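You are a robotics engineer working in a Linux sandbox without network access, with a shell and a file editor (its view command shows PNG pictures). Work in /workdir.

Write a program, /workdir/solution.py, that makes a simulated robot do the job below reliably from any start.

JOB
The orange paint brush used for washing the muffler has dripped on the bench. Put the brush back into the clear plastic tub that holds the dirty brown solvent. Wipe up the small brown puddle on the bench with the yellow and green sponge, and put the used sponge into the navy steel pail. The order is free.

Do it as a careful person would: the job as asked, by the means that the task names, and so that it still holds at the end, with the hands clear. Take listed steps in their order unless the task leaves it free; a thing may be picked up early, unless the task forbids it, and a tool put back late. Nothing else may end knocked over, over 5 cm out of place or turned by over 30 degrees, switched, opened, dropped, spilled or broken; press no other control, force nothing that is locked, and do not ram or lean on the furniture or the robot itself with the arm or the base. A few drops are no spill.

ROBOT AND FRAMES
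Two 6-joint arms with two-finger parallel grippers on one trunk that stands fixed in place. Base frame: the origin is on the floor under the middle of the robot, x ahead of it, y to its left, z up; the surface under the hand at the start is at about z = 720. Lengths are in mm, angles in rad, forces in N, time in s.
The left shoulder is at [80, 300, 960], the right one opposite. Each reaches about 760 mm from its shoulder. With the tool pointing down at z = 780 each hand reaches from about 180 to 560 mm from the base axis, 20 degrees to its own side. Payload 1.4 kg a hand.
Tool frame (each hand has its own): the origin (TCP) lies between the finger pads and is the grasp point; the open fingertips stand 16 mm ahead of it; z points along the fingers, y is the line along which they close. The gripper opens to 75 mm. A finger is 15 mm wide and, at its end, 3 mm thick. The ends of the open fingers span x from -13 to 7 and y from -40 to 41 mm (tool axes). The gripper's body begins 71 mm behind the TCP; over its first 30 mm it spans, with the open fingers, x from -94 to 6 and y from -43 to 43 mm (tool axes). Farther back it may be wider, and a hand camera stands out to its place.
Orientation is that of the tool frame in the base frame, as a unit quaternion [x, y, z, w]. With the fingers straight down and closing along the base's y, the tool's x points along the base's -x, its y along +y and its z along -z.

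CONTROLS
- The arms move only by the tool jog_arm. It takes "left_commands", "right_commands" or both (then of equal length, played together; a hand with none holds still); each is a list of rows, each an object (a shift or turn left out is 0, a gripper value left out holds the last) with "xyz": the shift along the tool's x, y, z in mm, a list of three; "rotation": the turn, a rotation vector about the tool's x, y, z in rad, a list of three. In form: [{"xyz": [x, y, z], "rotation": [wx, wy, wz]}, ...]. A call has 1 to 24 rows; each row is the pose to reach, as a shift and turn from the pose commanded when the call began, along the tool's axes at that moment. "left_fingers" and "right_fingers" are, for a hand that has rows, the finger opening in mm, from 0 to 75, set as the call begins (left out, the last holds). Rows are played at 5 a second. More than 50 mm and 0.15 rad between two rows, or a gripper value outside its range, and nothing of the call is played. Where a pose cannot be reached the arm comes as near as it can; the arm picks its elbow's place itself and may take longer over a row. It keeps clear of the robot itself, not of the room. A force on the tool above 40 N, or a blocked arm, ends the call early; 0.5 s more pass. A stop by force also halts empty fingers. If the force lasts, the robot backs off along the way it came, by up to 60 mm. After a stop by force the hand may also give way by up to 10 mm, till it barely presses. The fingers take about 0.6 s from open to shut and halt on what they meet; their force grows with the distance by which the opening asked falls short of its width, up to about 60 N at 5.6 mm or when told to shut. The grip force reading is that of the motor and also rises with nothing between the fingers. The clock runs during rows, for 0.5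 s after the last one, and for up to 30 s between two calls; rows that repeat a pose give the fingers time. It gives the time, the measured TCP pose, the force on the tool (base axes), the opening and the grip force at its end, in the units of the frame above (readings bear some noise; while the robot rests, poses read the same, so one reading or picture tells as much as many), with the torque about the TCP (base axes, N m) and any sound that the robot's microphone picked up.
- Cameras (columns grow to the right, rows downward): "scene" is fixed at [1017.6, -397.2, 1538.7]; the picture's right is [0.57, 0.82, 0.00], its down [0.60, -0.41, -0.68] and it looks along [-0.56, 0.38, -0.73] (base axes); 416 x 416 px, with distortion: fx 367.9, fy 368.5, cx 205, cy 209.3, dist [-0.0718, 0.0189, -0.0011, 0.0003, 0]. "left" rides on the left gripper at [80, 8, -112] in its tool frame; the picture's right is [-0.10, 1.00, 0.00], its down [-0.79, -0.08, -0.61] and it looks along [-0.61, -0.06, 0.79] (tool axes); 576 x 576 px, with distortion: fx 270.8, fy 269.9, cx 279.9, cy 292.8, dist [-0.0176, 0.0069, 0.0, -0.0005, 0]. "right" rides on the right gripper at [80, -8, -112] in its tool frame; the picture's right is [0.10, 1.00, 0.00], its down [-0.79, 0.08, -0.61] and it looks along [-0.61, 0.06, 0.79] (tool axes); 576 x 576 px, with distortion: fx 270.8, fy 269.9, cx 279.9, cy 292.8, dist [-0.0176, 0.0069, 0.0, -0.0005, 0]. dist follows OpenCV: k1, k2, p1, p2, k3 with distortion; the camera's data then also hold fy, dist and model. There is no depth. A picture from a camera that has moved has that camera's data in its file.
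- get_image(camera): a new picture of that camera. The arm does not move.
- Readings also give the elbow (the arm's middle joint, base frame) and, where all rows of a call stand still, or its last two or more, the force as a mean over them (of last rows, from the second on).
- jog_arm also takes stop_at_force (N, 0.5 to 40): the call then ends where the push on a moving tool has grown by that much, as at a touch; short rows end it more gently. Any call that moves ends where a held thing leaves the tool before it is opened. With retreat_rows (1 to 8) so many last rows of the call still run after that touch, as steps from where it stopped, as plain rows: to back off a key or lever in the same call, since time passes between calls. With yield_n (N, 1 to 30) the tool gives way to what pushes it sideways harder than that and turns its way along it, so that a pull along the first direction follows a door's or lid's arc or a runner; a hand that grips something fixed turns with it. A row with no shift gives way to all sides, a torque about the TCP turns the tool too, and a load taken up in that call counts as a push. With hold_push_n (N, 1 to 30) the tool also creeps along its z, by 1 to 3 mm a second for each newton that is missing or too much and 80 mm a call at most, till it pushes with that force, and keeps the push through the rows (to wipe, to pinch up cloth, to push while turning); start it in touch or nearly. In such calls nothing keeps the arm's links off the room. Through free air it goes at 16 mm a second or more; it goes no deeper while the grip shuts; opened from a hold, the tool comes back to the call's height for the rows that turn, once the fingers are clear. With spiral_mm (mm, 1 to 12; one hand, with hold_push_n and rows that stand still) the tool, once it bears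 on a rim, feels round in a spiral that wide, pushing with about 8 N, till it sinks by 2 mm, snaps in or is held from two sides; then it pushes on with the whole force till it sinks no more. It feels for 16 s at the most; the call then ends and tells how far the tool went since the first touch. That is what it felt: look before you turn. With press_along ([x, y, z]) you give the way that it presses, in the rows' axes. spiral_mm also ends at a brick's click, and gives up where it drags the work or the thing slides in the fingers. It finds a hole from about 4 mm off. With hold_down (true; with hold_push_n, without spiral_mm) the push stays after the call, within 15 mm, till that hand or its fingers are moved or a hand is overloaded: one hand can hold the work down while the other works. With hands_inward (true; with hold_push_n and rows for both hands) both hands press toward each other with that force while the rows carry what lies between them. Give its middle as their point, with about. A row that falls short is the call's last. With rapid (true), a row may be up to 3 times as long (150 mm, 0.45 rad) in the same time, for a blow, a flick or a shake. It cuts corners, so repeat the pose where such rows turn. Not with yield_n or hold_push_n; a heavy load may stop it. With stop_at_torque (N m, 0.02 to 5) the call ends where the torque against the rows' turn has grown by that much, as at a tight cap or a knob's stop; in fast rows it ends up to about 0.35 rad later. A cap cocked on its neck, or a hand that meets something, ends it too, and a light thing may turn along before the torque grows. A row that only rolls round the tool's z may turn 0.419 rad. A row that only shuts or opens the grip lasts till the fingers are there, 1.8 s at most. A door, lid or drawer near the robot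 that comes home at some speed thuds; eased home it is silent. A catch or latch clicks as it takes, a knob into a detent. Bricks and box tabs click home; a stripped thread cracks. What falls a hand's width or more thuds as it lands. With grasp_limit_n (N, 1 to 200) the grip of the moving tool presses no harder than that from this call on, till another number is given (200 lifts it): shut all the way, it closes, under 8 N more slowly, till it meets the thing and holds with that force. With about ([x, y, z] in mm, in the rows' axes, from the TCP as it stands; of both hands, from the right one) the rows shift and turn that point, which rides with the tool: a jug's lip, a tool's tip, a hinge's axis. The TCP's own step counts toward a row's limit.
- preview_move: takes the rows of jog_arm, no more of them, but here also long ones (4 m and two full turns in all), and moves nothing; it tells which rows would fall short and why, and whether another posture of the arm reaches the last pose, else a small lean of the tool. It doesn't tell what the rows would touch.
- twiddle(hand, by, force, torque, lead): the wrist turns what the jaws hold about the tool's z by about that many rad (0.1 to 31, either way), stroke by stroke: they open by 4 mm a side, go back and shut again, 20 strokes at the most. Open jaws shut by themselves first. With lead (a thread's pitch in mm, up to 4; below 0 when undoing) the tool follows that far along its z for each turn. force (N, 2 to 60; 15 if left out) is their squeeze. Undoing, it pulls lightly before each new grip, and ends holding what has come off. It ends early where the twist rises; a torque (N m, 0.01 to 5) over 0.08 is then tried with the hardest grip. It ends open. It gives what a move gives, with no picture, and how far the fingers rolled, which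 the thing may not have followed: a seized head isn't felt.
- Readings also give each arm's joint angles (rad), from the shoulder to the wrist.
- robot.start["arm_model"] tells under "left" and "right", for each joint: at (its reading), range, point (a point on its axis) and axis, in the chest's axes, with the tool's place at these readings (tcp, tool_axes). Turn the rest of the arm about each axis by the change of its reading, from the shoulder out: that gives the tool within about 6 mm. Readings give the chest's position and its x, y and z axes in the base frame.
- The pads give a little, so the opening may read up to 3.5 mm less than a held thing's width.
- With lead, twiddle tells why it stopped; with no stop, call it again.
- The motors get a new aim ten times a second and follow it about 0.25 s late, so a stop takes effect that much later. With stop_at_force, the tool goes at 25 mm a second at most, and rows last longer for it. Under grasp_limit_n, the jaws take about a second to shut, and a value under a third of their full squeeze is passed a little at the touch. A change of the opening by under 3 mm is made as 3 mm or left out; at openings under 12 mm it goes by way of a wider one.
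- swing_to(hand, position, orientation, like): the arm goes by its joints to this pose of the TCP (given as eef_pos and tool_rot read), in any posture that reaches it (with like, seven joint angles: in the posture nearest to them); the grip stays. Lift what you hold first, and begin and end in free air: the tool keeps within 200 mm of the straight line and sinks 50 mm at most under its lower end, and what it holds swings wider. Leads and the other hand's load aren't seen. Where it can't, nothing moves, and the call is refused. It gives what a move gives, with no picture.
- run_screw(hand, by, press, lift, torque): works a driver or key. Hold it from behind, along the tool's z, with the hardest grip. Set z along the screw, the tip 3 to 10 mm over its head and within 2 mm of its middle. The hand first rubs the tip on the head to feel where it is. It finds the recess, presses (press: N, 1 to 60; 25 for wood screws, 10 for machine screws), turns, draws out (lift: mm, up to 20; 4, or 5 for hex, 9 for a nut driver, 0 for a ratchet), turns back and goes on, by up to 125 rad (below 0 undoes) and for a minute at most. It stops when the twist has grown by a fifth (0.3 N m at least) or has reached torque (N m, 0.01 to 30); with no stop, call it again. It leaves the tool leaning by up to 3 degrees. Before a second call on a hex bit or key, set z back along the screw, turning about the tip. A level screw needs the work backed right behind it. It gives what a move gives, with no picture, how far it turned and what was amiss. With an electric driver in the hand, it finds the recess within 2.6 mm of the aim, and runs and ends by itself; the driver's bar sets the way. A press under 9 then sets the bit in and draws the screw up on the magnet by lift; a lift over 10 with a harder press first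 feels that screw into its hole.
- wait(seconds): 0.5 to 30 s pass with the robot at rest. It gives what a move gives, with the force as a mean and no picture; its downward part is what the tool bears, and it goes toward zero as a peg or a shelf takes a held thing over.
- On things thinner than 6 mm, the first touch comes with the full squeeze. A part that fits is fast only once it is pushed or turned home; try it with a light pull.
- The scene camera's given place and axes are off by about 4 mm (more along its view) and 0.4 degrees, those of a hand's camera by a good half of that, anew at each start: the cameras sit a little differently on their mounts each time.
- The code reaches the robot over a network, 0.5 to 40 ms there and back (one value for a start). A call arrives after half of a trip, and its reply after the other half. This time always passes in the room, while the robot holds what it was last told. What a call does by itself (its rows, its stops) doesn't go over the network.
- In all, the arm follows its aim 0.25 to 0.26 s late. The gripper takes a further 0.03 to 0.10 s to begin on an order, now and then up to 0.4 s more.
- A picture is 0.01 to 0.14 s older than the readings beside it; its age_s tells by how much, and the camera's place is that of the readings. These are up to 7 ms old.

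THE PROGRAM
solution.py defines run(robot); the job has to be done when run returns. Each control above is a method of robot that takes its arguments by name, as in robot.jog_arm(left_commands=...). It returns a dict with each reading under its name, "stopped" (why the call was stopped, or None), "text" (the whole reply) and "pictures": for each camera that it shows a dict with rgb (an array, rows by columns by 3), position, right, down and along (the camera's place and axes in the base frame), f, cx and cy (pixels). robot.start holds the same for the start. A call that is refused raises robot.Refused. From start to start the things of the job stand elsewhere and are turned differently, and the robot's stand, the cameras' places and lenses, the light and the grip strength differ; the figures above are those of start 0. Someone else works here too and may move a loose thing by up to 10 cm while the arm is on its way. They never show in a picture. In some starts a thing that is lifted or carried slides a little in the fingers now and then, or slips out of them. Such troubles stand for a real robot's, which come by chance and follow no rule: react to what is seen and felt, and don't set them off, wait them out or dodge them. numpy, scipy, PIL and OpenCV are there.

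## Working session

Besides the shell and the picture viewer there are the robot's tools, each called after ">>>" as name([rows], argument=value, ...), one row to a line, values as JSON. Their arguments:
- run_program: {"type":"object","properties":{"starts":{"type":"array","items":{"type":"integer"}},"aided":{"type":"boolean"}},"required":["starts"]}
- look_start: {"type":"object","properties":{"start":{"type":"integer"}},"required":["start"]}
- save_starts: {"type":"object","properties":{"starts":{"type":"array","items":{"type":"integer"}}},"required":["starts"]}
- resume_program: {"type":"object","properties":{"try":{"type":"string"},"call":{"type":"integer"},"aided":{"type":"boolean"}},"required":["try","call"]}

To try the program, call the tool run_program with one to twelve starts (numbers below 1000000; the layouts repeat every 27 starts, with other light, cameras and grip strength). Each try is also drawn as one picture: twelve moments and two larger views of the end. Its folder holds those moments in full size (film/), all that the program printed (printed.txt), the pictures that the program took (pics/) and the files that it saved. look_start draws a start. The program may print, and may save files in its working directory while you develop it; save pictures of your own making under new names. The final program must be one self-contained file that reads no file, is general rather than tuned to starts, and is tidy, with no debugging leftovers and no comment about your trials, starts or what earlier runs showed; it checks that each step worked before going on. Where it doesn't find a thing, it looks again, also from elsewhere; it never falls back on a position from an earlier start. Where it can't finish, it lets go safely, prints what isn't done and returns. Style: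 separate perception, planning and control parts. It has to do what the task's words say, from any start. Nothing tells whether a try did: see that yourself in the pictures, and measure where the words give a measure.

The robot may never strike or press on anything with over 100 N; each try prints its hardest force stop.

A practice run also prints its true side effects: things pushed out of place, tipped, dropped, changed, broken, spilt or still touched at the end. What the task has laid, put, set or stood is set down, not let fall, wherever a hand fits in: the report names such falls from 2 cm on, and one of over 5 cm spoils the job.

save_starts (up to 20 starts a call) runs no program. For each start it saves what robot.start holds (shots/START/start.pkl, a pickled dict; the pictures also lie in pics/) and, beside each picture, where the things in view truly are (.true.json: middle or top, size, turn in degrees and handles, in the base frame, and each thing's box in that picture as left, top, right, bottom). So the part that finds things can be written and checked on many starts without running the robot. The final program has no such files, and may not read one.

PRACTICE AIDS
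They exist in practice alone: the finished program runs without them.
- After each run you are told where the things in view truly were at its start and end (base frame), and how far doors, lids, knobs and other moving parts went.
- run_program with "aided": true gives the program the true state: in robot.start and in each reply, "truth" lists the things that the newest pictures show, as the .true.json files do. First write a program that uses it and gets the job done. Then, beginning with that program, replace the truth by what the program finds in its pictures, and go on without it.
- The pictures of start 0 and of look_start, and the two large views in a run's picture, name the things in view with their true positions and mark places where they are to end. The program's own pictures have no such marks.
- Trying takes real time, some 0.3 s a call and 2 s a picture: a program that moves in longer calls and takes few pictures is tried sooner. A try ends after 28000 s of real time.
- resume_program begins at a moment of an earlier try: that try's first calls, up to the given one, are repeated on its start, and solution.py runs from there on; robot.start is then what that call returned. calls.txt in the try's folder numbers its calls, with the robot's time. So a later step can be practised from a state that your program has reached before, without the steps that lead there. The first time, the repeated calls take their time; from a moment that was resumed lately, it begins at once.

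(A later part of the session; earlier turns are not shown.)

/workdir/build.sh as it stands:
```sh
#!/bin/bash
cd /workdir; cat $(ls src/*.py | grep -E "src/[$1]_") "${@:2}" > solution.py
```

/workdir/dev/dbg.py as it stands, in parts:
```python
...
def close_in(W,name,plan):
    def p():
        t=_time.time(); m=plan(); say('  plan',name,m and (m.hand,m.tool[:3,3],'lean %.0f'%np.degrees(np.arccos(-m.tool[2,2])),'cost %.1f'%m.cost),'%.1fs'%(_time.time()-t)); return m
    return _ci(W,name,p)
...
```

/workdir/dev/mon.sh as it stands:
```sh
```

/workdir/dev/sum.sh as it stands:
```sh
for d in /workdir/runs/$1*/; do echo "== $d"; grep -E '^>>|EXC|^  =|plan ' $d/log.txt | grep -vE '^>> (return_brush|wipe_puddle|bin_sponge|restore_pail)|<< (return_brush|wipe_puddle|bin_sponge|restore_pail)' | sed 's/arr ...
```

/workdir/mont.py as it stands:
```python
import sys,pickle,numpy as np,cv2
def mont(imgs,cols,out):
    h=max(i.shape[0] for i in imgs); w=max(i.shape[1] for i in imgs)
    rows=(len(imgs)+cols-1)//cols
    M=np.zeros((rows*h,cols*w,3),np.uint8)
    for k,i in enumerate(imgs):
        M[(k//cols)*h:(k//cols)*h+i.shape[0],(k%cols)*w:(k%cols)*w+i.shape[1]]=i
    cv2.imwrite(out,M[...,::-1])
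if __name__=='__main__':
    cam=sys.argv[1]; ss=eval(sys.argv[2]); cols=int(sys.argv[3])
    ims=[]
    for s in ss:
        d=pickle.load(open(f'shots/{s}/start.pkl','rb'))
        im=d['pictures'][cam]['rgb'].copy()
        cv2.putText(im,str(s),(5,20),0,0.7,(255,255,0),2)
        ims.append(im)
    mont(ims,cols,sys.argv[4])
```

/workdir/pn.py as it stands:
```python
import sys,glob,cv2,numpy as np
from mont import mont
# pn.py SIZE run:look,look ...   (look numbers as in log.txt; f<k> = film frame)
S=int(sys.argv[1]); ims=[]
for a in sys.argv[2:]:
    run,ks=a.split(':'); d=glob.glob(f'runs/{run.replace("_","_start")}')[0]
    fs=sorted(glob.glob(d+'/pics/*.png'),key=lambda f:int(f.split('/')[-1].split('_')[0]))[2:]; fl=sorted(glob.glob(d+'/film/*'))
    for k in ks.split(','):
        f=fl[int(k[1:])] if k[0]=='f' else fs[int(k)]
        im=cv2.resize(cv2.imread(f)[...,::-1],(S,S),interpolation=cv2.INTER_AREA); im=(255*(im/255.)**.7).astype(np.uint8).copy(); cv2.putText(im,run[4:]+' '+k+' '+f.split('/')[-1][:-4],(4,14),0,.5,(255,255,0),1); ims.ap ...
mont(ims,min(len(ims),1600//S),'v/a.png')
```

View /workdir/v/a.png

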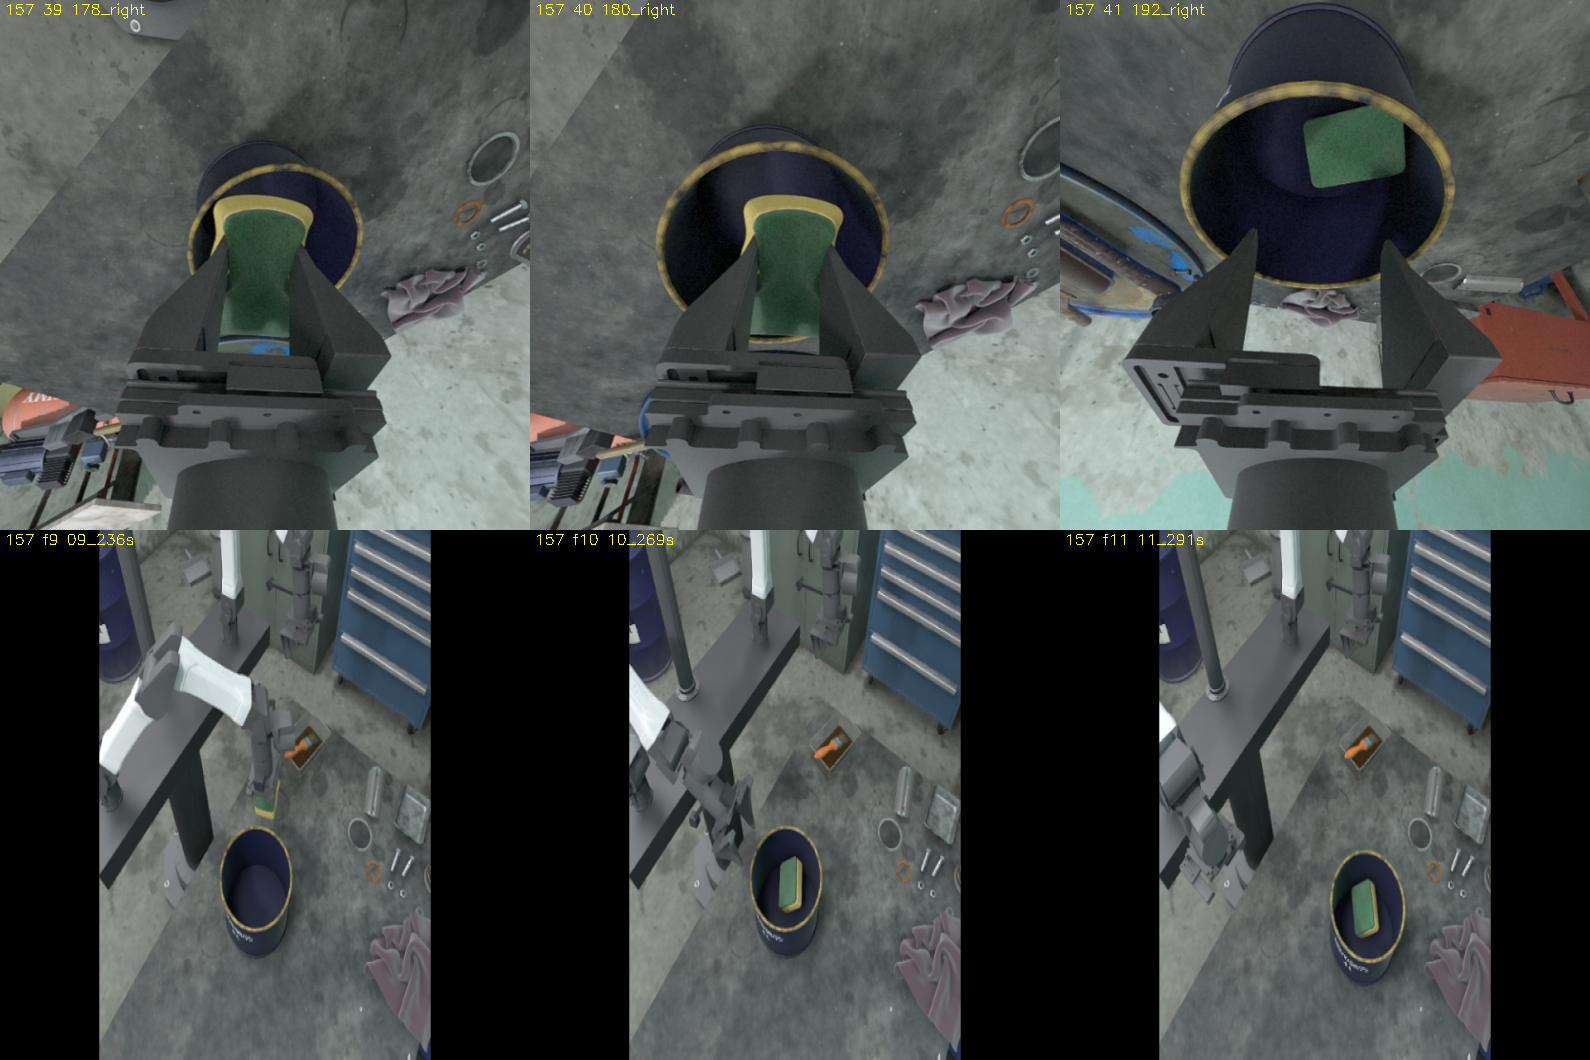

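```bash
cd /workdir && sed -i "s/np.degrees(np.arccos(-m.tool\[2,2\]))/np.degrees(np.arccos(min(1,-m.tool[2,2])))/" dev/dbg.py && ./build.sh a-h dev/dbg.py && python -c "import solution"; (nohup bash dev/mon.sh > /tmp/mon.txt 2>&1 &) ; sleep 2; cat /tmp/mon.txt
```

```text
18:25:49 388 0.09 15/1 13/0 4/0 3/0 3/0 3/0 3/0 
```

>>> run_program(starts=[136,138,140,142,144,147,148,151,156], aided=true)

```text
start 136: the program ran to its end; ended at 308 s after 215 calls; force stops 0; side effects: none; picture: runs/021_start136/film.png
truly, at the start (base frame, mm): orange paint brush middle [363.0, -188.0, 726.0], turned 158.0 degrees; clear plastic tub middle [406.0, 250.0, 749.0], turned -82.0 degrees; sponge middle [578.0, 42.0, 736.0]; navy steel pail middle [609.0, -158.0, 795.0], turned 126.0 degrees; chrome heat shield middle [675.0, 235.0, 728.0], turned -76.0 degrees; exhaust paint lid middle [675.0, 105.0, 722.0], turned -90.0 degrees; steel parts tray middle [810.0, 245.0, 734.0], turned -88.0 degrees
truly, at the end (base frame, mm): orange paint brush middle [389.0, 243.0, 760.0], turned 7.0 degrees; clear plastic tub middle [406.0, 250.0, 749.0], turned -82.0 degrees; sponge middle [591.0, -161.0, 740.0]; navy steel pail middle [608.0, -157.0, 795.0], turned 126.0 degrees; chrome heat shield middle [675.0, 235.0, 728.0], turned -76.0 degrees
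t308 real1790 pics67 ['the fingers have missed the sponge']

start 138: the program ran to its end; ended at 278 s after 191 calls; force stops 0; side effects: none; picture: runs/021_start138/film.png
truly, at the start (base frame, mm): orange paint brush middle [471.0, -221.0, 726.0], turned -15.0 degrees; clear plastic tub middle [529.0, 255.0, 749.0], turned 58.0 degrees; sponge middle [657.0, 58.0, 736.0]; navy steel pail middle [746.0, -108.0, 795.0], turned -172.0 degrees; chrome heat shield middle [775.0, 235.0, 728.0], turned -76.0 degrees
truly, at the end (base frame, mm): orange paint brush middle [516.0, 264.0, 759.0], turned -33.0 degrees; clear plastic tub middle [529.0, 255.0, 749.0], turned 58.0 degrees; sponge middle [722.0, -87.0, 740.0]; navy steel pail middle [738.0, -107.0, 795.0], turned -175.0 degrees
t278 real1450 pics62

start 140: the program ran to its end; ended at 278 s after 187 calls; force stops 0; side effects: none; picture: runs/021_start140/film.png
truly, at the start (base frame, mm): orange paint brush middle [425.0, -291.0, 726.0], turned 167.0 degrees; clear plastic tub middle [389.0, 253.0, 749.0], turned 134.0 degrees; sponge middle [612.0, 57.0, 736.0]; navy steel pail middle [642.0, -186.0, 795.0], turned -98.0 degrees; chrome heat shield middle [725.0, 235.0, 728.0], turned -76.0 degrees; exhaust paint lid middle [725.0, 105.0, 722.0], turned -90.0 degrees
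truly, at the end (base frame, mm): orange paint brush middle [372.0, 244.0, 760.0], turned 45.0 degrees; clear plastic tub middle [389.0, 253.0, 749.0], turned 134.0 degrees; sponge middle [624.0, -192.0, 740.0]; navy steel pail middle [640.0, -188.0, 795.0], turned -91.0 degrees
t278 real1474 pics60

start 142: the program ran to its end; ended at 234 s after 157 calls; force stops 0; side effects: none; picture: runs/021_start142/film.png
truly, at the start (base frame, mm): orange paint brush middle [386.0, -115.0, 726.0], turned 1.0 degrees; clear plastic tub middle [462.0, 259.0, 749.0], turned -14.0 degrees; sponge middle [576.0, 59.0, 736.0]; navy steel pail middle [632.0, -188.0, 795.0], turned 51.0 degrees; chrome heat shield middle [675.0, 235.0, 728.0], turned -76.0 degrees; exhaust paint lid middle [675.0, 105.0, 722.0], turned -90.0 degrees; steel parts tray middle [810.0, 245.0, 734.0], turned -88.0 degrees
truly, at the end (base frame, mm): orange paint brush middle [458.0, 239.0, 760.0], turned 74.0 degrees; clear plastic tub middle [462.0, 259.0, 749.0], turned -14.0 degrees; sponge middle [615.0, -184.0, 740.0]; navy steel pail middle [630.0, -184.0, 795.0], turned 46.0 degrees; chrome heat shield middle [675.0, 235.0, 728.0], turned -76.0 degrees
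t234 real1338 pics49 ['something holds the left hand back']

start 144: the program ran to its end; ended at 308 s after 234 calls; force stops 0; side effects: none; picture: runs/021_start144/film.png
truly, at the start (base frame, mm): orange paint brush middle [371.0, -296.0, 726.0], turned 116.0 degrees; clear plastic tub middle [406.0, 208.0, 749.0], turned 22.0 degrees; sponge middle [614.0, 64.0, 736.0]; navy steel pail middle [590.0, -191.0, 795.0], turned 63.0 degrees; chrome heat shield middle [725.0, 235.0, 728.0], turned -76.0 degrees; exhaust paint lid middle [725.0, 105.0, 722.0], turned -90.0 degrees
truly, at the end (base frame, mm): orange paint brush middle [401.0, 223.0, 759.0], turned -68.0 degrees; clear plastic tub middle [406.0, 208.0, 749.0], turned 22.0 degrees; sponge middle [573.0, -194.0, 740.0]; navy steel pail middle [587.0, -192.0, 795.0], turned 68.0 degrees
t308 real1713 pics80

start 147: the program ran to its end; ended at 271 s after 173 calls; force stops 0; side effects: none; picture: runs/021_start147/film.png
truly, at the start (base frame, mm): orange paint brush middle [422.0, -129.0, 726.0], turned -107.0 degrees; clear plastic tub middle [392.0, 266.0, 749.0], turned -17.0 degrees; sponge middle [525.0, 222.0, 736.0]; navy steel pail middle [688.0, -73.0, 795.0], turned -8.0 degrees; chrome heat shield middle [725.0, 285.0, 728.0], turned -76.0 degrees; exhaust paint lid middle [725.0, 155.0, 722.0], turned -90.0 degrees
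truly, at the end (base frame, mm): orange paint brush middle [381.0, 245.0, 761.0], turned 72.0 degrees; clear plastic tub middle [392.0, 266.0, 749.0], turned -17.0 degrees; sponge middle [679.0, -53.0, 740.0]; navy steel pail middle [689.0, -71.0, 795.0], turned -13.0 degrees
t271 real1592 pics55

start 148: the program ran to its end; ended at 329 s after 220 calls; force stops 0; side effects: none; picture: runs/021_start148/film.png
truly, at the start (base frame, mm): orange paint brush middle [427.0, -370.0, 726.0], turned 125.0 degrees; clear plastic tub middle [482.0, 181.0, 749.0], turned -19.0 degrees; sponge middle [620.0, 121.0, 736.0]; navy steel pail middle [662.0, -205.0, 795.0], turned -20.0 degrees; chrome heat shield middle [725.0, 185.0, 728.0], turned -76.0 degrees; exhaust paint lid middle [725.0, 55.0, 722.0], turned -90.0 degrees
truly, at the end (base frame, mm): orange paint brush middle [474.0, 163.0, 760.0], turned 72.0 degrees; clear plastic tub middle [482.0, 181.0, 749.0], turned -19.0 degrees; sponge middle [641.0, -203.0, 740.0]; navy steel pail middle [660.0, -200.0, 795.0], turned -16.0 degrees
t329 real1655 pics68 ['the left arm stopped: stopped in row 7 (left hand): the held thing lef']

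start 151: the program ran to its end; ended at 242 s after 182 calls; force stops 0; side effects: none; picture: runs/021_start151/film.png
truly, at the start (base frame, mm): orange paint brush middle [305.0, -137.0, 726.0], turned -91.0 degrees; clear plastic tub middle [353.0, 209.0, 749.0], turned 116.0 degrees; sponge middle [546.0, 131.0, 736.0]; navy steel pail middle [544.0, -184.0, 795.0], turned -173.0 degrees; chrome heat shield middle [675.0, 235.0, 728.0], turned -76.0 degrees; exhaust paint lid middle [675.0, 105.0, 722.0], turned -90.0 degrees; steel parts tray middle [810.0, 245.0, 734.0], turned -88.0 degrees
truly, at the end (base frame, mm): orange paint brush middle [338.0, 196.0, 760.0], turned 28.0 degrees; clear plastic tub middle [353.0, 209.0, 749.0], turned 116.0 degrees; sponge middle [521.0, -190.0, 740.0]; navy steel pail middle [544.0, -184.0, 795.0], turned -173.0 degrees; chrome heat shield middle [675.0, 235.0, 728.0], turned -76.0 degrees
t242 real1463 pics63 ['the left arm stopped: stopped in row 7 (left hand): the held thing lef']

start 156: the program ran to its end; ended at 357 s after 220 calls; force stops 0; side effects: none; picture: runs/021_start156/film.png
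truly, at the start (base frame, mm): orange paint brush middle [489.0, -264.0, 726.0], turned -137.0 degrees; clear plastic tub middle [514.0, 218.0, 749.0], turned 71.0 degrees; sponge middle [625.0, 4.0, 736.0]; navy steel pail middle [716.0, -202.0, 795.0], turned -129.0 degrees; chrome heat shield middle [725.0, 185.0, 728.0], turned -76.0 degrees; exhaust paint lid middle [725.0, 55.0, 722.0], turned -90.0 degrees
truly, at the end (base frame, mm): orange paint brush middle [499.0, 225.0, 759.0], turned -20.0 degrees; clear plastic tub middle [514.0, 218.0, 749.0], turned 71.0 degrees; sponge middle [700.0, -201.0, 740.0]; navy steel pail middle [716.0, -201.0, 795.0], turned -138.0 degrees
t357 real1957 pics59 ['something holds the left hand back']
```

```bash
cd /workdir; awk 'NR%4==0' /tmp/mon.txt | head -12; dev/sum.sh 021 3000 | sed 's/plan \(brush\|tub\|sponge\|pail\) //g; s/, cost 0.0//g; s/>> //g' | cut -c1-1500; grep -B8 -A3 "holds the left" runs/021_start142/log.txt runs/021_start156/log.txt | cut -c14-220; grep -B14 "EXC Setback the fingers" runs/021_start136/log.txt | head -18 | cut -c1-250
```

```text
18:28:49 1932 0.73 272/6 271/5 271/5 252/5 214/9 210/7 210/7 
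18:32:49 2698 0.37 338/3 335/3 327/3 322/3 321/4 295/3 288/3 
18:36:49 2720 0.27 332/2 327/2 322/2 318/2 309/3 291/3 283/4 
18:40:49 2682 0.15 340/2 328/2 322/1 309/2 309/2 305/2 300/3 
18:44:49 2742 0.14 340/2 332/2 321/2 316/1 309/2 305/2 305/2 
18:48:49 2798 0.28 345/2 343/2 342/1 325/2 313/2 310/2 307/2 
18:52:49 2079 0.44 341/1 329/2 324/2 324/2 316/2 289/2 20/0 
18:56:49 1235 0.08 394/2 334/2 299/2 16/0 15/0 15/1 15/0 
19:00:50 560 0.00 299/2 15/0 15/1 14/0 4/0 4/0 3/0 
== /workdir/runs/021_start136/
survey t0; = find_puddle 1784, [420.1, 35.8], [ 90., 104.];take brush t24; right, [ 357.2, -188.5, 736.7], lean 5, cost 0.5;lay t41;take brush t60; left, [338.8, 14. , 737. ], lean 0;lean_brush t82; left, [357.7, 244.7, 776.4], lean 20; = find_anyhow [374.3 245.4 762.8] y8 a0.95 s1.00 e2.6, pitch -18;take sponge t103; left, [563.6, 38.3, 747.2], lean 15, cost 1.5; left, [563.7, 44.9, 747.2], lean 15, cost 1.5;<< take EXC Setback the fingers have missed the sponge;take sponge t126; left, [606.8, 45.8, 750.5], lean 16, cost 5.0; = wiping 1784 share 1.00 [88, 64, 64];wipe t140; = puddle_remains 0;lay t200;move_pail t214; right, [ 538.5, -175.5, 855.2], lean 25;take sponge t237; right, [311.9, -52.3, 751. ], lean 0;lower_sponge t256; right, [ 491.2, -185.9, 924.9], lean 9, cost 6.8; = sponge_in_pail True;move_pail t285; right, [ 409.5, -204.2, 803. ], lean 50;clear_hands t304;

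== /workdir/runs/021_start138/
survey t0; = find_puddle 1608, [530.6, 35.1], [88., 96.];take brush t24; right, [ 458. , -214.5, 737. ], lean 0;lay t38;take brush t53; left, [456.6, 18.8, 735. ], lean 20, cost 2.0;lean_brush t72; left, [493.5, 277.5, 779.7], lean 4; = find_anyhow [512.2 267.9 761.6] y-33 a0.88 s1.00 e2.6, pitch -18;take sponge t93; left, [640.7, 62.3, 741.3], lean 40, cost 4.0; = wiping 1608 share 1.00 [96, 64];wipe t111; = puddle_remains 0;lay t156;move_pail t168; right, [ 700.3, -113.8, 850. ], lean 50;take sponge t196; right, [442.6, -0.1, 752.9], lean 8, cost 2.5;lower_sponge t216; right, [ 504.4, -125.7, 922.4], lean 12, cost 7.5; = sponge_in_pail True;move_pail t250; right, [ 417.4, -192.6, 803. ], lean 50;clear_hands t273;

== /workdir/runs/021_start140/
survey t0; = find_puddle 1610, [493.2, 27.6], [86., 96.];take brush t24; right, [ 439.5, -299.1, 737. ], lean 0;lay t42;take brush t62; left, [400.3, 13.8, 737. ], lean 0;lean_brush t82; left, [378.7, 225.1, 778.1], lean 20; = find_anyhow [389.8 236.7 762.6] y44 a0.92 s1.00 e3.0, pitch -18;take sponge t107; left, [617. , 51.6, 742.4], lean 35, cost 3.5; = wiping 1610 share 1.00 [96, 80];wipe t122; = puddle_remains 0;lay t168;move_pail t180; right, [ 588.3, -212.1, 855.2], lean 25;take sponge t204; right, [399.8, -74.3, 751. ], lean 0;lower_sponge t222; right, [ 500.6, -228.8, 923.7], lean 9, cost 8.0; = sponge_in_pail True;move_pail t253; right, [ 417.7, -244.1, 803. ], lean 50;clear_hands t274;

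== /workdir/runs/021_start142/
survey t0; = find_puddle 1740, [432.9, 31.6], [ 88., 102.];take brush t23; left, [ 368.5, -117.8, 736.2], lean 10, cost 1.0;lean_brush t43; left, [454.1, 219.7, 779.5], lean 10; = find_anyhow [460.7 237.2 764.8] y74 a0.96 s1.00 e3.5, pitch -19;take sponge t65; left, [567.8, 45.8, 744.2], lean 25, cost 2.5; left, [568.8, 56.7, 745. ], lean 20, cost 2.0; = wiping 1740 share 1.00 [96, 88];wipe t81;<< wipe EXC Setback something holds the left hand back; = puddle_remains 34; = wiping 34 share 1.00 [64];wipe t107; = puddle_remains 0;lay t130;move_pail t141; right, [ 568.3, -202.5, 855.2], lean 25;take sponge t164; right, [370.3, -58.1, 751. ], lean 0;lower_sponge t183; right, [ 499.8, -214.2, 924.2], lean 9, cost 7.4; = sponge_in_pail True;move_pail t211; right, [ 416.4, -230.5, 803. ], lean 50;clear_hands t230;

== /workdir/runs/021_start144/
survey t0; = find_puddle 1736, [482.4, 33.2], [ 88., 102.];take brush t24; right, [ 382. , -316.5, 737. ], lean 0; right, [ 379.3, -310.8, 737. ], lean 0; right, [ 394. , -215.4, 737. ], lean 0;lay t48;take brush t72; left, [420. , -16.1, 737. ], lean 0;lean_brush t94; left, [394.2, 236.4, 779.4], lean 20; = find_anyhow [402.9 220. 762. ] y-68 a0.99 s1.00 e3.0, pitch -19;take sponge t118; right, [604.6, 54.4, 740.2], lean 45, cost 4.5; = wiping 1736 share 1.00 [96, 64, 64];wipe t140; = puddle_remains 0;lay t200;move_pail t218; right, [ 527.7, -204.6, 855.2], lean 25;take sponge t239; right, [404. , -23.6, 751. ], lean 0;lower_sponge t258; right, [ 499.5, -211. , 923.9], lean 9, cost 7.7; = sponge_in_pail True;move_pail t286; right, [ 417.8, -229.2, 803. ], lean 50;clear_hands t304;

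== /workdir/runs/021_start147/
survey t0; = find_puddle 1757, [485.4, 78.2], [ 86., 102.];take brush t24; left, [ 432.3, -111.2, 734.2], lean 25, cost 2.5;lean_brush t43; left, [381.3, 225. , 785.8], lean 7; = find_anyhow [391.2 240.1 765.9] y72 a0.98 s1.00 e3.4, pitch -20;take sponge t72; left, [535.5, 210.8, 747. ], lean 0; = wiping 1757 share 1.00 [88, 88];wipe t91; = puddle_remains 0;lay t150;move_pail t162; right, [ 641.7, -101.8, 852.3], lean 40;take sponge t189; right, [416.9, -21.8, 753. ], lean 12, cost 3.0;lower_sponge t208; right, [ 484.1, -112.1, 923.8], lean 7, cost 6.1; = sponge_in_pail True;move_pail t244; right, [ 399.6, -185.9, 803. ], lean 50;clear_hands t266;

== /workdir/runs/021_start148/
survey t0; = find_puddle 1718, [478.9, -11.1], [ 88., 102.];take brush t24; right, [ 431.7, -370.5, 737. ], lean 0;lay t43;take brush t66; left, [381.3, -15.7, 737. ], lean 0;<< take EXC Setback the left arm stopped: stopped in row 7 left hand: the held thing left the tool; the commanded pose is now the measured one;take brush t94; left, [377.1, -8.5, 737. ], lean 0;lean_brush t112; left, [466.9, 153.9, 779.8], lean 20; = find_anyhow [468.2 168.1 764.1] y73 a0.98 s1.00 e3.5, pitch -19;take sponge t138; left, [611.4, 136.2, 743.4], lean 30, cost 3.0; = wiping 1718 share 1.00 [80, 64, 64];wipe t153; = puddle_remains 0;lay t215;move_pail t227; right, [ 595.1, -209.3, 855.2], lean 25;take sponge t252; right, [410.2, -55.9, 751. ], lean 0;lower_sponge t272; right, [ 498.8, -221. , 924. ], lean 9, cost 7.6; = sponge_in_pail True;move_pail t304; right, [ 416.1, -229.1, 803. ], lean 50;clear_hands t324;

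== /workdir/runs/021_start151/
survey t0; = find_puddle 1774, [434.5, 36.3], [ 90., 102.];take brush t24; left, [ 310.3, -118.6, 737. ], lean 0;<< take EXC Setback the left arm stopped: stopped in row 7 left hand: the held thing left the tool; the commanded pose is now the measured one;take brush t61; left, [ 302.9, -105.6, 737. ], lean 0;lean_brush t81; left, [324.3, 192.7, 777.7], lean 20; = find_anyhow [340.6 200.5 763. ] y29 a0.99 s1.00 e3.1, pitch -18;take sponge t106; left, [542.4, 140.1, 746.2], lean 10, cost 1.0; = wiping 1774 share 1.00 [96, 80];wipe t121; = puddle_remains 0;lay t170;take sponge t184; right, [367. , -50.1, 751. ], lean 0;lower_sponge t208; right, [ 503.9, -186.9, 923.3], lean 9, cost 8.4; = sponge_in_pail True;clear_hands t239;

== /workdir/runs/021_start156/
survey t0; = find_puddle 1604, [477.3, -18.6], [86., 98.];take brush t23; right, [ 488.1, -264.9, 736.7], lean 5, cost 0.5;lay t40;take brush t54; left, [381.6, 18.1, 735. ], lean 20, cost 2.0;lean_brush t73; left, [473.1, 229.7, 784.1], lean 5; = find_anyhow [498.7 218.7 761.8] y-20 a0.89 s1.00 e2.6, pitch -18;drag_sponge t94; left, [618.5, -9.9, 757.2], lean 40; left, [621.5, -1.6, 757.2], lean 40;<< drag_sponge EXC Setback something holds the left hand back;take sponge t115; left, [522.3, 50. , 747.2], lean 5, cost 0.5; = wiping 1604 share 0.99 [64, 56, 48, 32, 32];wipe t134; = puddle_remains 0;lay t249;move_pail t260; right, [ 652.1, -219.1, 853.4], lean 35;take sponge t286; right, [380.6, -23.2, 751. ], lean 0;lower_sponge t303; right, [ 514.1, -236.6, 922.7], lean 9, cost 9.1; = sponge_in_pail True;move_pail t331; right, [ 430.7, -247.8, 803. ], lean 50;clear_hands t352;

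t142/log.txt-  LOOK 23 left R2.6/3.2 
t142/log.txt-      held sponge [-9.7 -0.   5.4] pitch -20.0 load [431.4 -14.  759.8] truth {'centre': [431.0, -9.0, 759.0]}
t142/log.txt-    l t88.3 __enter__>lowered>follow>slide n3 R17.3 pos [422.5 -16.4 761.9] err [-0.8  2.2  1.1] F [-1.1, 1.6, 1.0] w 48.4 g 6.2  
t142/log.txt-    l t90.1 __enter__>lowered>follow>slide n6 R19.0 pos [426.1 -20.8 736.6] err [ 3.3 -2.1 12. ] F [-1.7, 3.1, 5.4] w 48.4 g 6.6  
t142/log.txt-    l t92.6 g>wipe>haul>slide n10 R30.3 pos [435.1  45.1 738.2] err [ 13.1 -34.4  13.5] F [2.0, -6.6, 1.6] w 39.0 g 7.3  
t142/log.txt-    l t93.9 wipe>haul>nudge>slide n4 R16.7 pos [436.7  80.2 737.6] err [ 16.1 -34.2  12.9] F [2.6, -5.3, 2.6] w 39.0 g 6.8  
t142/log.txt-    l t97.3 g>wipe>haul>slide n12 R38.6 pos [431.6  29.4 738.8] err [ 9.6 45.8 14.1] F [-1.3, 8.9, 8.1] w 31.6 g 8.9  
t142/log.txt-    l t99.2 __exit__>lowered>nudge>slide n7 R16.0 pos [419.7 -11.6 769.1] err [ -2.3   4.9 -10.6] F [2.2, -3.0, -2.3] w 32.0 g 11.9  
t142/log.txt:<< wipe EXC Setback something holds the left hand back
t142/log.txt:<< wipe_puddle EXC Setback something holds the left hand back
t142/log.txt-    l t100.3 run>attempt>check_grip>fingers n3 R10.4 pos [419.4 -12.  768.9] err [ -2.6   4.5 -10.8] F [0.6, -0.6, -2.4] w 32.0 g 11.9  
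t142/log.txt->> wipe_puddle t100
t142/log.txt-    l t102.5 views_of>view_from>travel>swing n8 R15.3 pos [476.2  46.6 887.2] err [-0.3  0.1  2.1] F [-12.1, 7.0, -2.1] w 32.0 g 11.7  

t156/log.txt-  LOOK 24 left R2.4/3.1 sponge [620.4  -1.  736. ] y76 a0.91 s0.96 e1.7 d[-4.6 -5. ]
t156/log.txt-  plan sponge ('left', array([621.5,  -1.6, 757.2]), 'lean 40', 'cost 0.0') 1.0s
t156/log.txt-    l t104.4 close_in>close_in>travel>swing n3 R7.0 pos [621.5  -4.6 797.2] err [ 0. -3.  8.] F [-12.2, 6.1, 1.5] w 24.5 g 0.1  
t156/log.txt-  LOOK 25 left R2.2/3.0 sponge [620.7  -1.8 736. ] y76 a0.95 s1.00 e1.7 d[-4.3 -5.8]
t156/log.txt-    l t106.6 __enter__>lowered>follow>slide n5 R10.9 pos [622.8  -2.3 774.2] err [ 1.  -2.9 10. ] F [-0.5, 1.0, 1.0] w 24.5 g 0.2  
t156/log.txt-    l t108.3 __enter__>lowered>follow>slide n6 R14.8 pos [632.7  -7.8 760.3] err [11.8 -8.4 35.1] F [-7.5, 5.0, 6.6] w 24.2 g 0.1  
t156/log.txt-    l t111.3 g>drag_sponge>haul>slide n12 R27.7 pos [570.1  25.6 759.4] err [ 41.5 -22.5  34.3] F [6.2, -4.2, 4.7] w 24.2 g 0.0  
t156/log.txt-    l t113.6 __exit__>lowered>nudge>slide n9 R20.0 pos [524.1  50.3 786.6] err [ -4.5   2.2 -12.2] F [-0.3, -0.2, -1.9] w 24.5 g 0.1  
t156/log.txt:<< drag_sponge EXC Setback something holds the left hand back
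t156/log.txt:<< wipe_puddle EXC Setback something holds the left hand back
t156/log.txt->> wipe_puddle t114
t156/log.txt-  LOOK 26 scene R4.2/4.3 pail [ 707.9 -210.7  720. ] y62 a1.00 s1.00 e5.5 d[-8.1 -8.7]
t156/log.txt-    l t115.0 views_of>view_from>travel>swing n4 R4.4 pos [493.5  66.4 875. ] err [-1.4  0.1 -7.1] F [5.5, -2.0, 0.1] w 24.5 g 0.1  
  plan sponge ('left', array([563.6,  38.3, 747.2]), 'lean 15', 'cost 1.5') 0.4s
    l t105.7 close_in>close_in>open_to>fingers n3 R7.4 pos [401.5 239.2 896.8] err [-0.2  0.7 -2.9] F [2.8, -0.6, 0.4] w 74.6 g 0.0  
    l t110.0 close_in>close_in>travel>swing n19 R12.4 pos [527.7  64.9 846.6] err [1.9 2.4 4.4] F [-5.9, 1.5, 0.0] w 74.6 g 0.1  
  LOOK 28 scene R3.0/3.0 pail [ 594.4 -153.3  720. ] y127 a1.00 s1.00 e4.0 d[-14.6   4.7] | sponge [561.1  48.2 736. ] y-89 a0.99 s0.75 e5.9 d[-16.9   6.2]
    l t111.5 close_in>close_in>travel>swing n4 R4.7 pos [552.9  47.5 834. ] err [2.6 2.3 4.8] F [-10.3, 2.9, -0.6] w 74.6 g 0.1  
  LOOK 29 left R2.5/3.2 sponge [563.7  43.6 736. ] y-91 a0.73 s1.00 e2.0 d[-14.3   1.6]
  plan sponge ('left', array([563.7,  44.9, 747.2]), 'lean 15', 'cost 1.5') 0.4s
    l t113.8 close_in>close_in>travel>swing n3 R8.8 pos [564.5  45.5 782.6] err [0.8 0.6 3.4] F [-13.7, 4.2, -0.1] w 74.6 g 0.1  
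  LOOK 30 left R3.8/4.8 sponge [564.4  43.8 736. ] y-89 a0.80 s0.82 e1.5 d[-13.6   1.8]
    l t115.8 __enter__>lowered>follow>slide n3 R9.7 pos [564.8  44.9 756.3] err [ 1.3  0.4 -2.6] F [13.8, -5.0, -2.1] w 74.8 g 0.4  
    l t117.0 __enter__>lowered>follow>slide n3 R8.6 pos [566.2  44.2 750.5] err [ 3.1 -0.5  0.7] F [2.8, -0.7, 0.1] w 74.8 g 0.1  
    l t122.9 fetch_sponge>g>take>fingers n3 R61.0 pos [562.2  42.6 753.9] err [-0.9 -2.2  4.1] F [-5.4, 1.0, 1.3] w 2.8 g 17.3  
    l t124.4 g>take>open_to>fingers n3 R13.9 pos [561.2  42.2 755.6] err [-1.9 -2.6  5.8] F [-4.7, 0.8, 1.3] w 74.8 g 0.1  
    l t126.0 __exit__>lowered>nudge>slide n5 R12.1 pos [559.6  43.7 775.8] err [-3.4 -1.1 -7.5] F [-1.7, 1.3, -1.4] w 74.8 g 0.1  
<< take EXC Setback the fingers have missed the sponge
<< wipe_puddle EXC Setback the fingers have missed the sponge
```

```bash
cd /workdir && grep -A16 "EXC Setback the fingers" runs/021_start136/log.txt | sed -n 2,32p | cut -c1-220; python pn.py 530 021_136:29,30,32,33,34,35
```

```text
<< wipe_puddle EXC Setback the fingers have missed the sponge
>> wipe_puddle t126
  LOOK 31 scene R2.2/2.3 pail [ 597.4 -155.4  720. ] y132 a0.99 s1.00 e4.1 d[-11.6   2.6] | sponge [610.2  45.9 736. ] y89 a0.97 s0.72 e5.6 d[-12.8   4.9]
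>> take sponge t126
  plan sponge ('left', array([606.8,  45.8, 750.5]), 'lean 16', 'cost 5.0') 0.4s
    l t127.6 close_in>close_in>travel>swing n3 R6.0 pos [591.7  54.6 824.4] err [-1.5  2.5 -8.1] F [8.2, -1.9, -0.2] w 74.8 g 0.0  
  LOOK 32 left R2.6/3.3 sponge [611.2  41.9 736. ] y90 a0.76 s1.00 e2.0 d[-11.8   0.9]
    l t129.6 close_in>close_in>travel>swing n3 R5.7 pos [606.4  44.4 787.9] err [-1.4  2.7  5.4] F [-11.7, 4.4, -1.2] w 74.8 g 0.0  
  LOOK 33 left R2.4/3.5 sponge [612.9  42.  736. ] y91 a0.78 s1.00 e1.7 d[-10.1   1. ]
    l t131.8 __enter__>lowered>follow>slide n4 R7.9 pos [611.7  40.3 767.6] err [0.9 1.1 7.5] F [-2.7, 2.0, 1.2] w 74.8 g 0.0  
    l t133.1 __enter__>lowered>follow>slide n4 R9.2 pos [608.9  41.7 741.1] err [ 0.3  1.  -1.9] F [7.4, -2.0, -0.6] w 74.8 g 0.1  
    l t138.7 fetch_sponge>g>take>fingers n3 R47.4 pos [610.5  39.3 748.5] err [ 1.9 -1.4  5.5] F [-4.1, 1.2, 0.5] w 18.8 g 6.8  
    l t140.4 __exit__>lowered>nudge>slide n6 R15.2 pos [608.2  41.3 788.4] err [-0.3  0.6 -0.9] F [-9.2, 3.4, 0.4] w 12.6 g 6.4  
  LOOK 34 left R4.7/5.4 
      held sponge [-5.  0. 12.] pitch -10.8 load [611.   44.2 774.7] truth {'centre': [630.0, 41.0, 772.0]}
<< wipe_puddle False
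>> wipe_puddle t140
```

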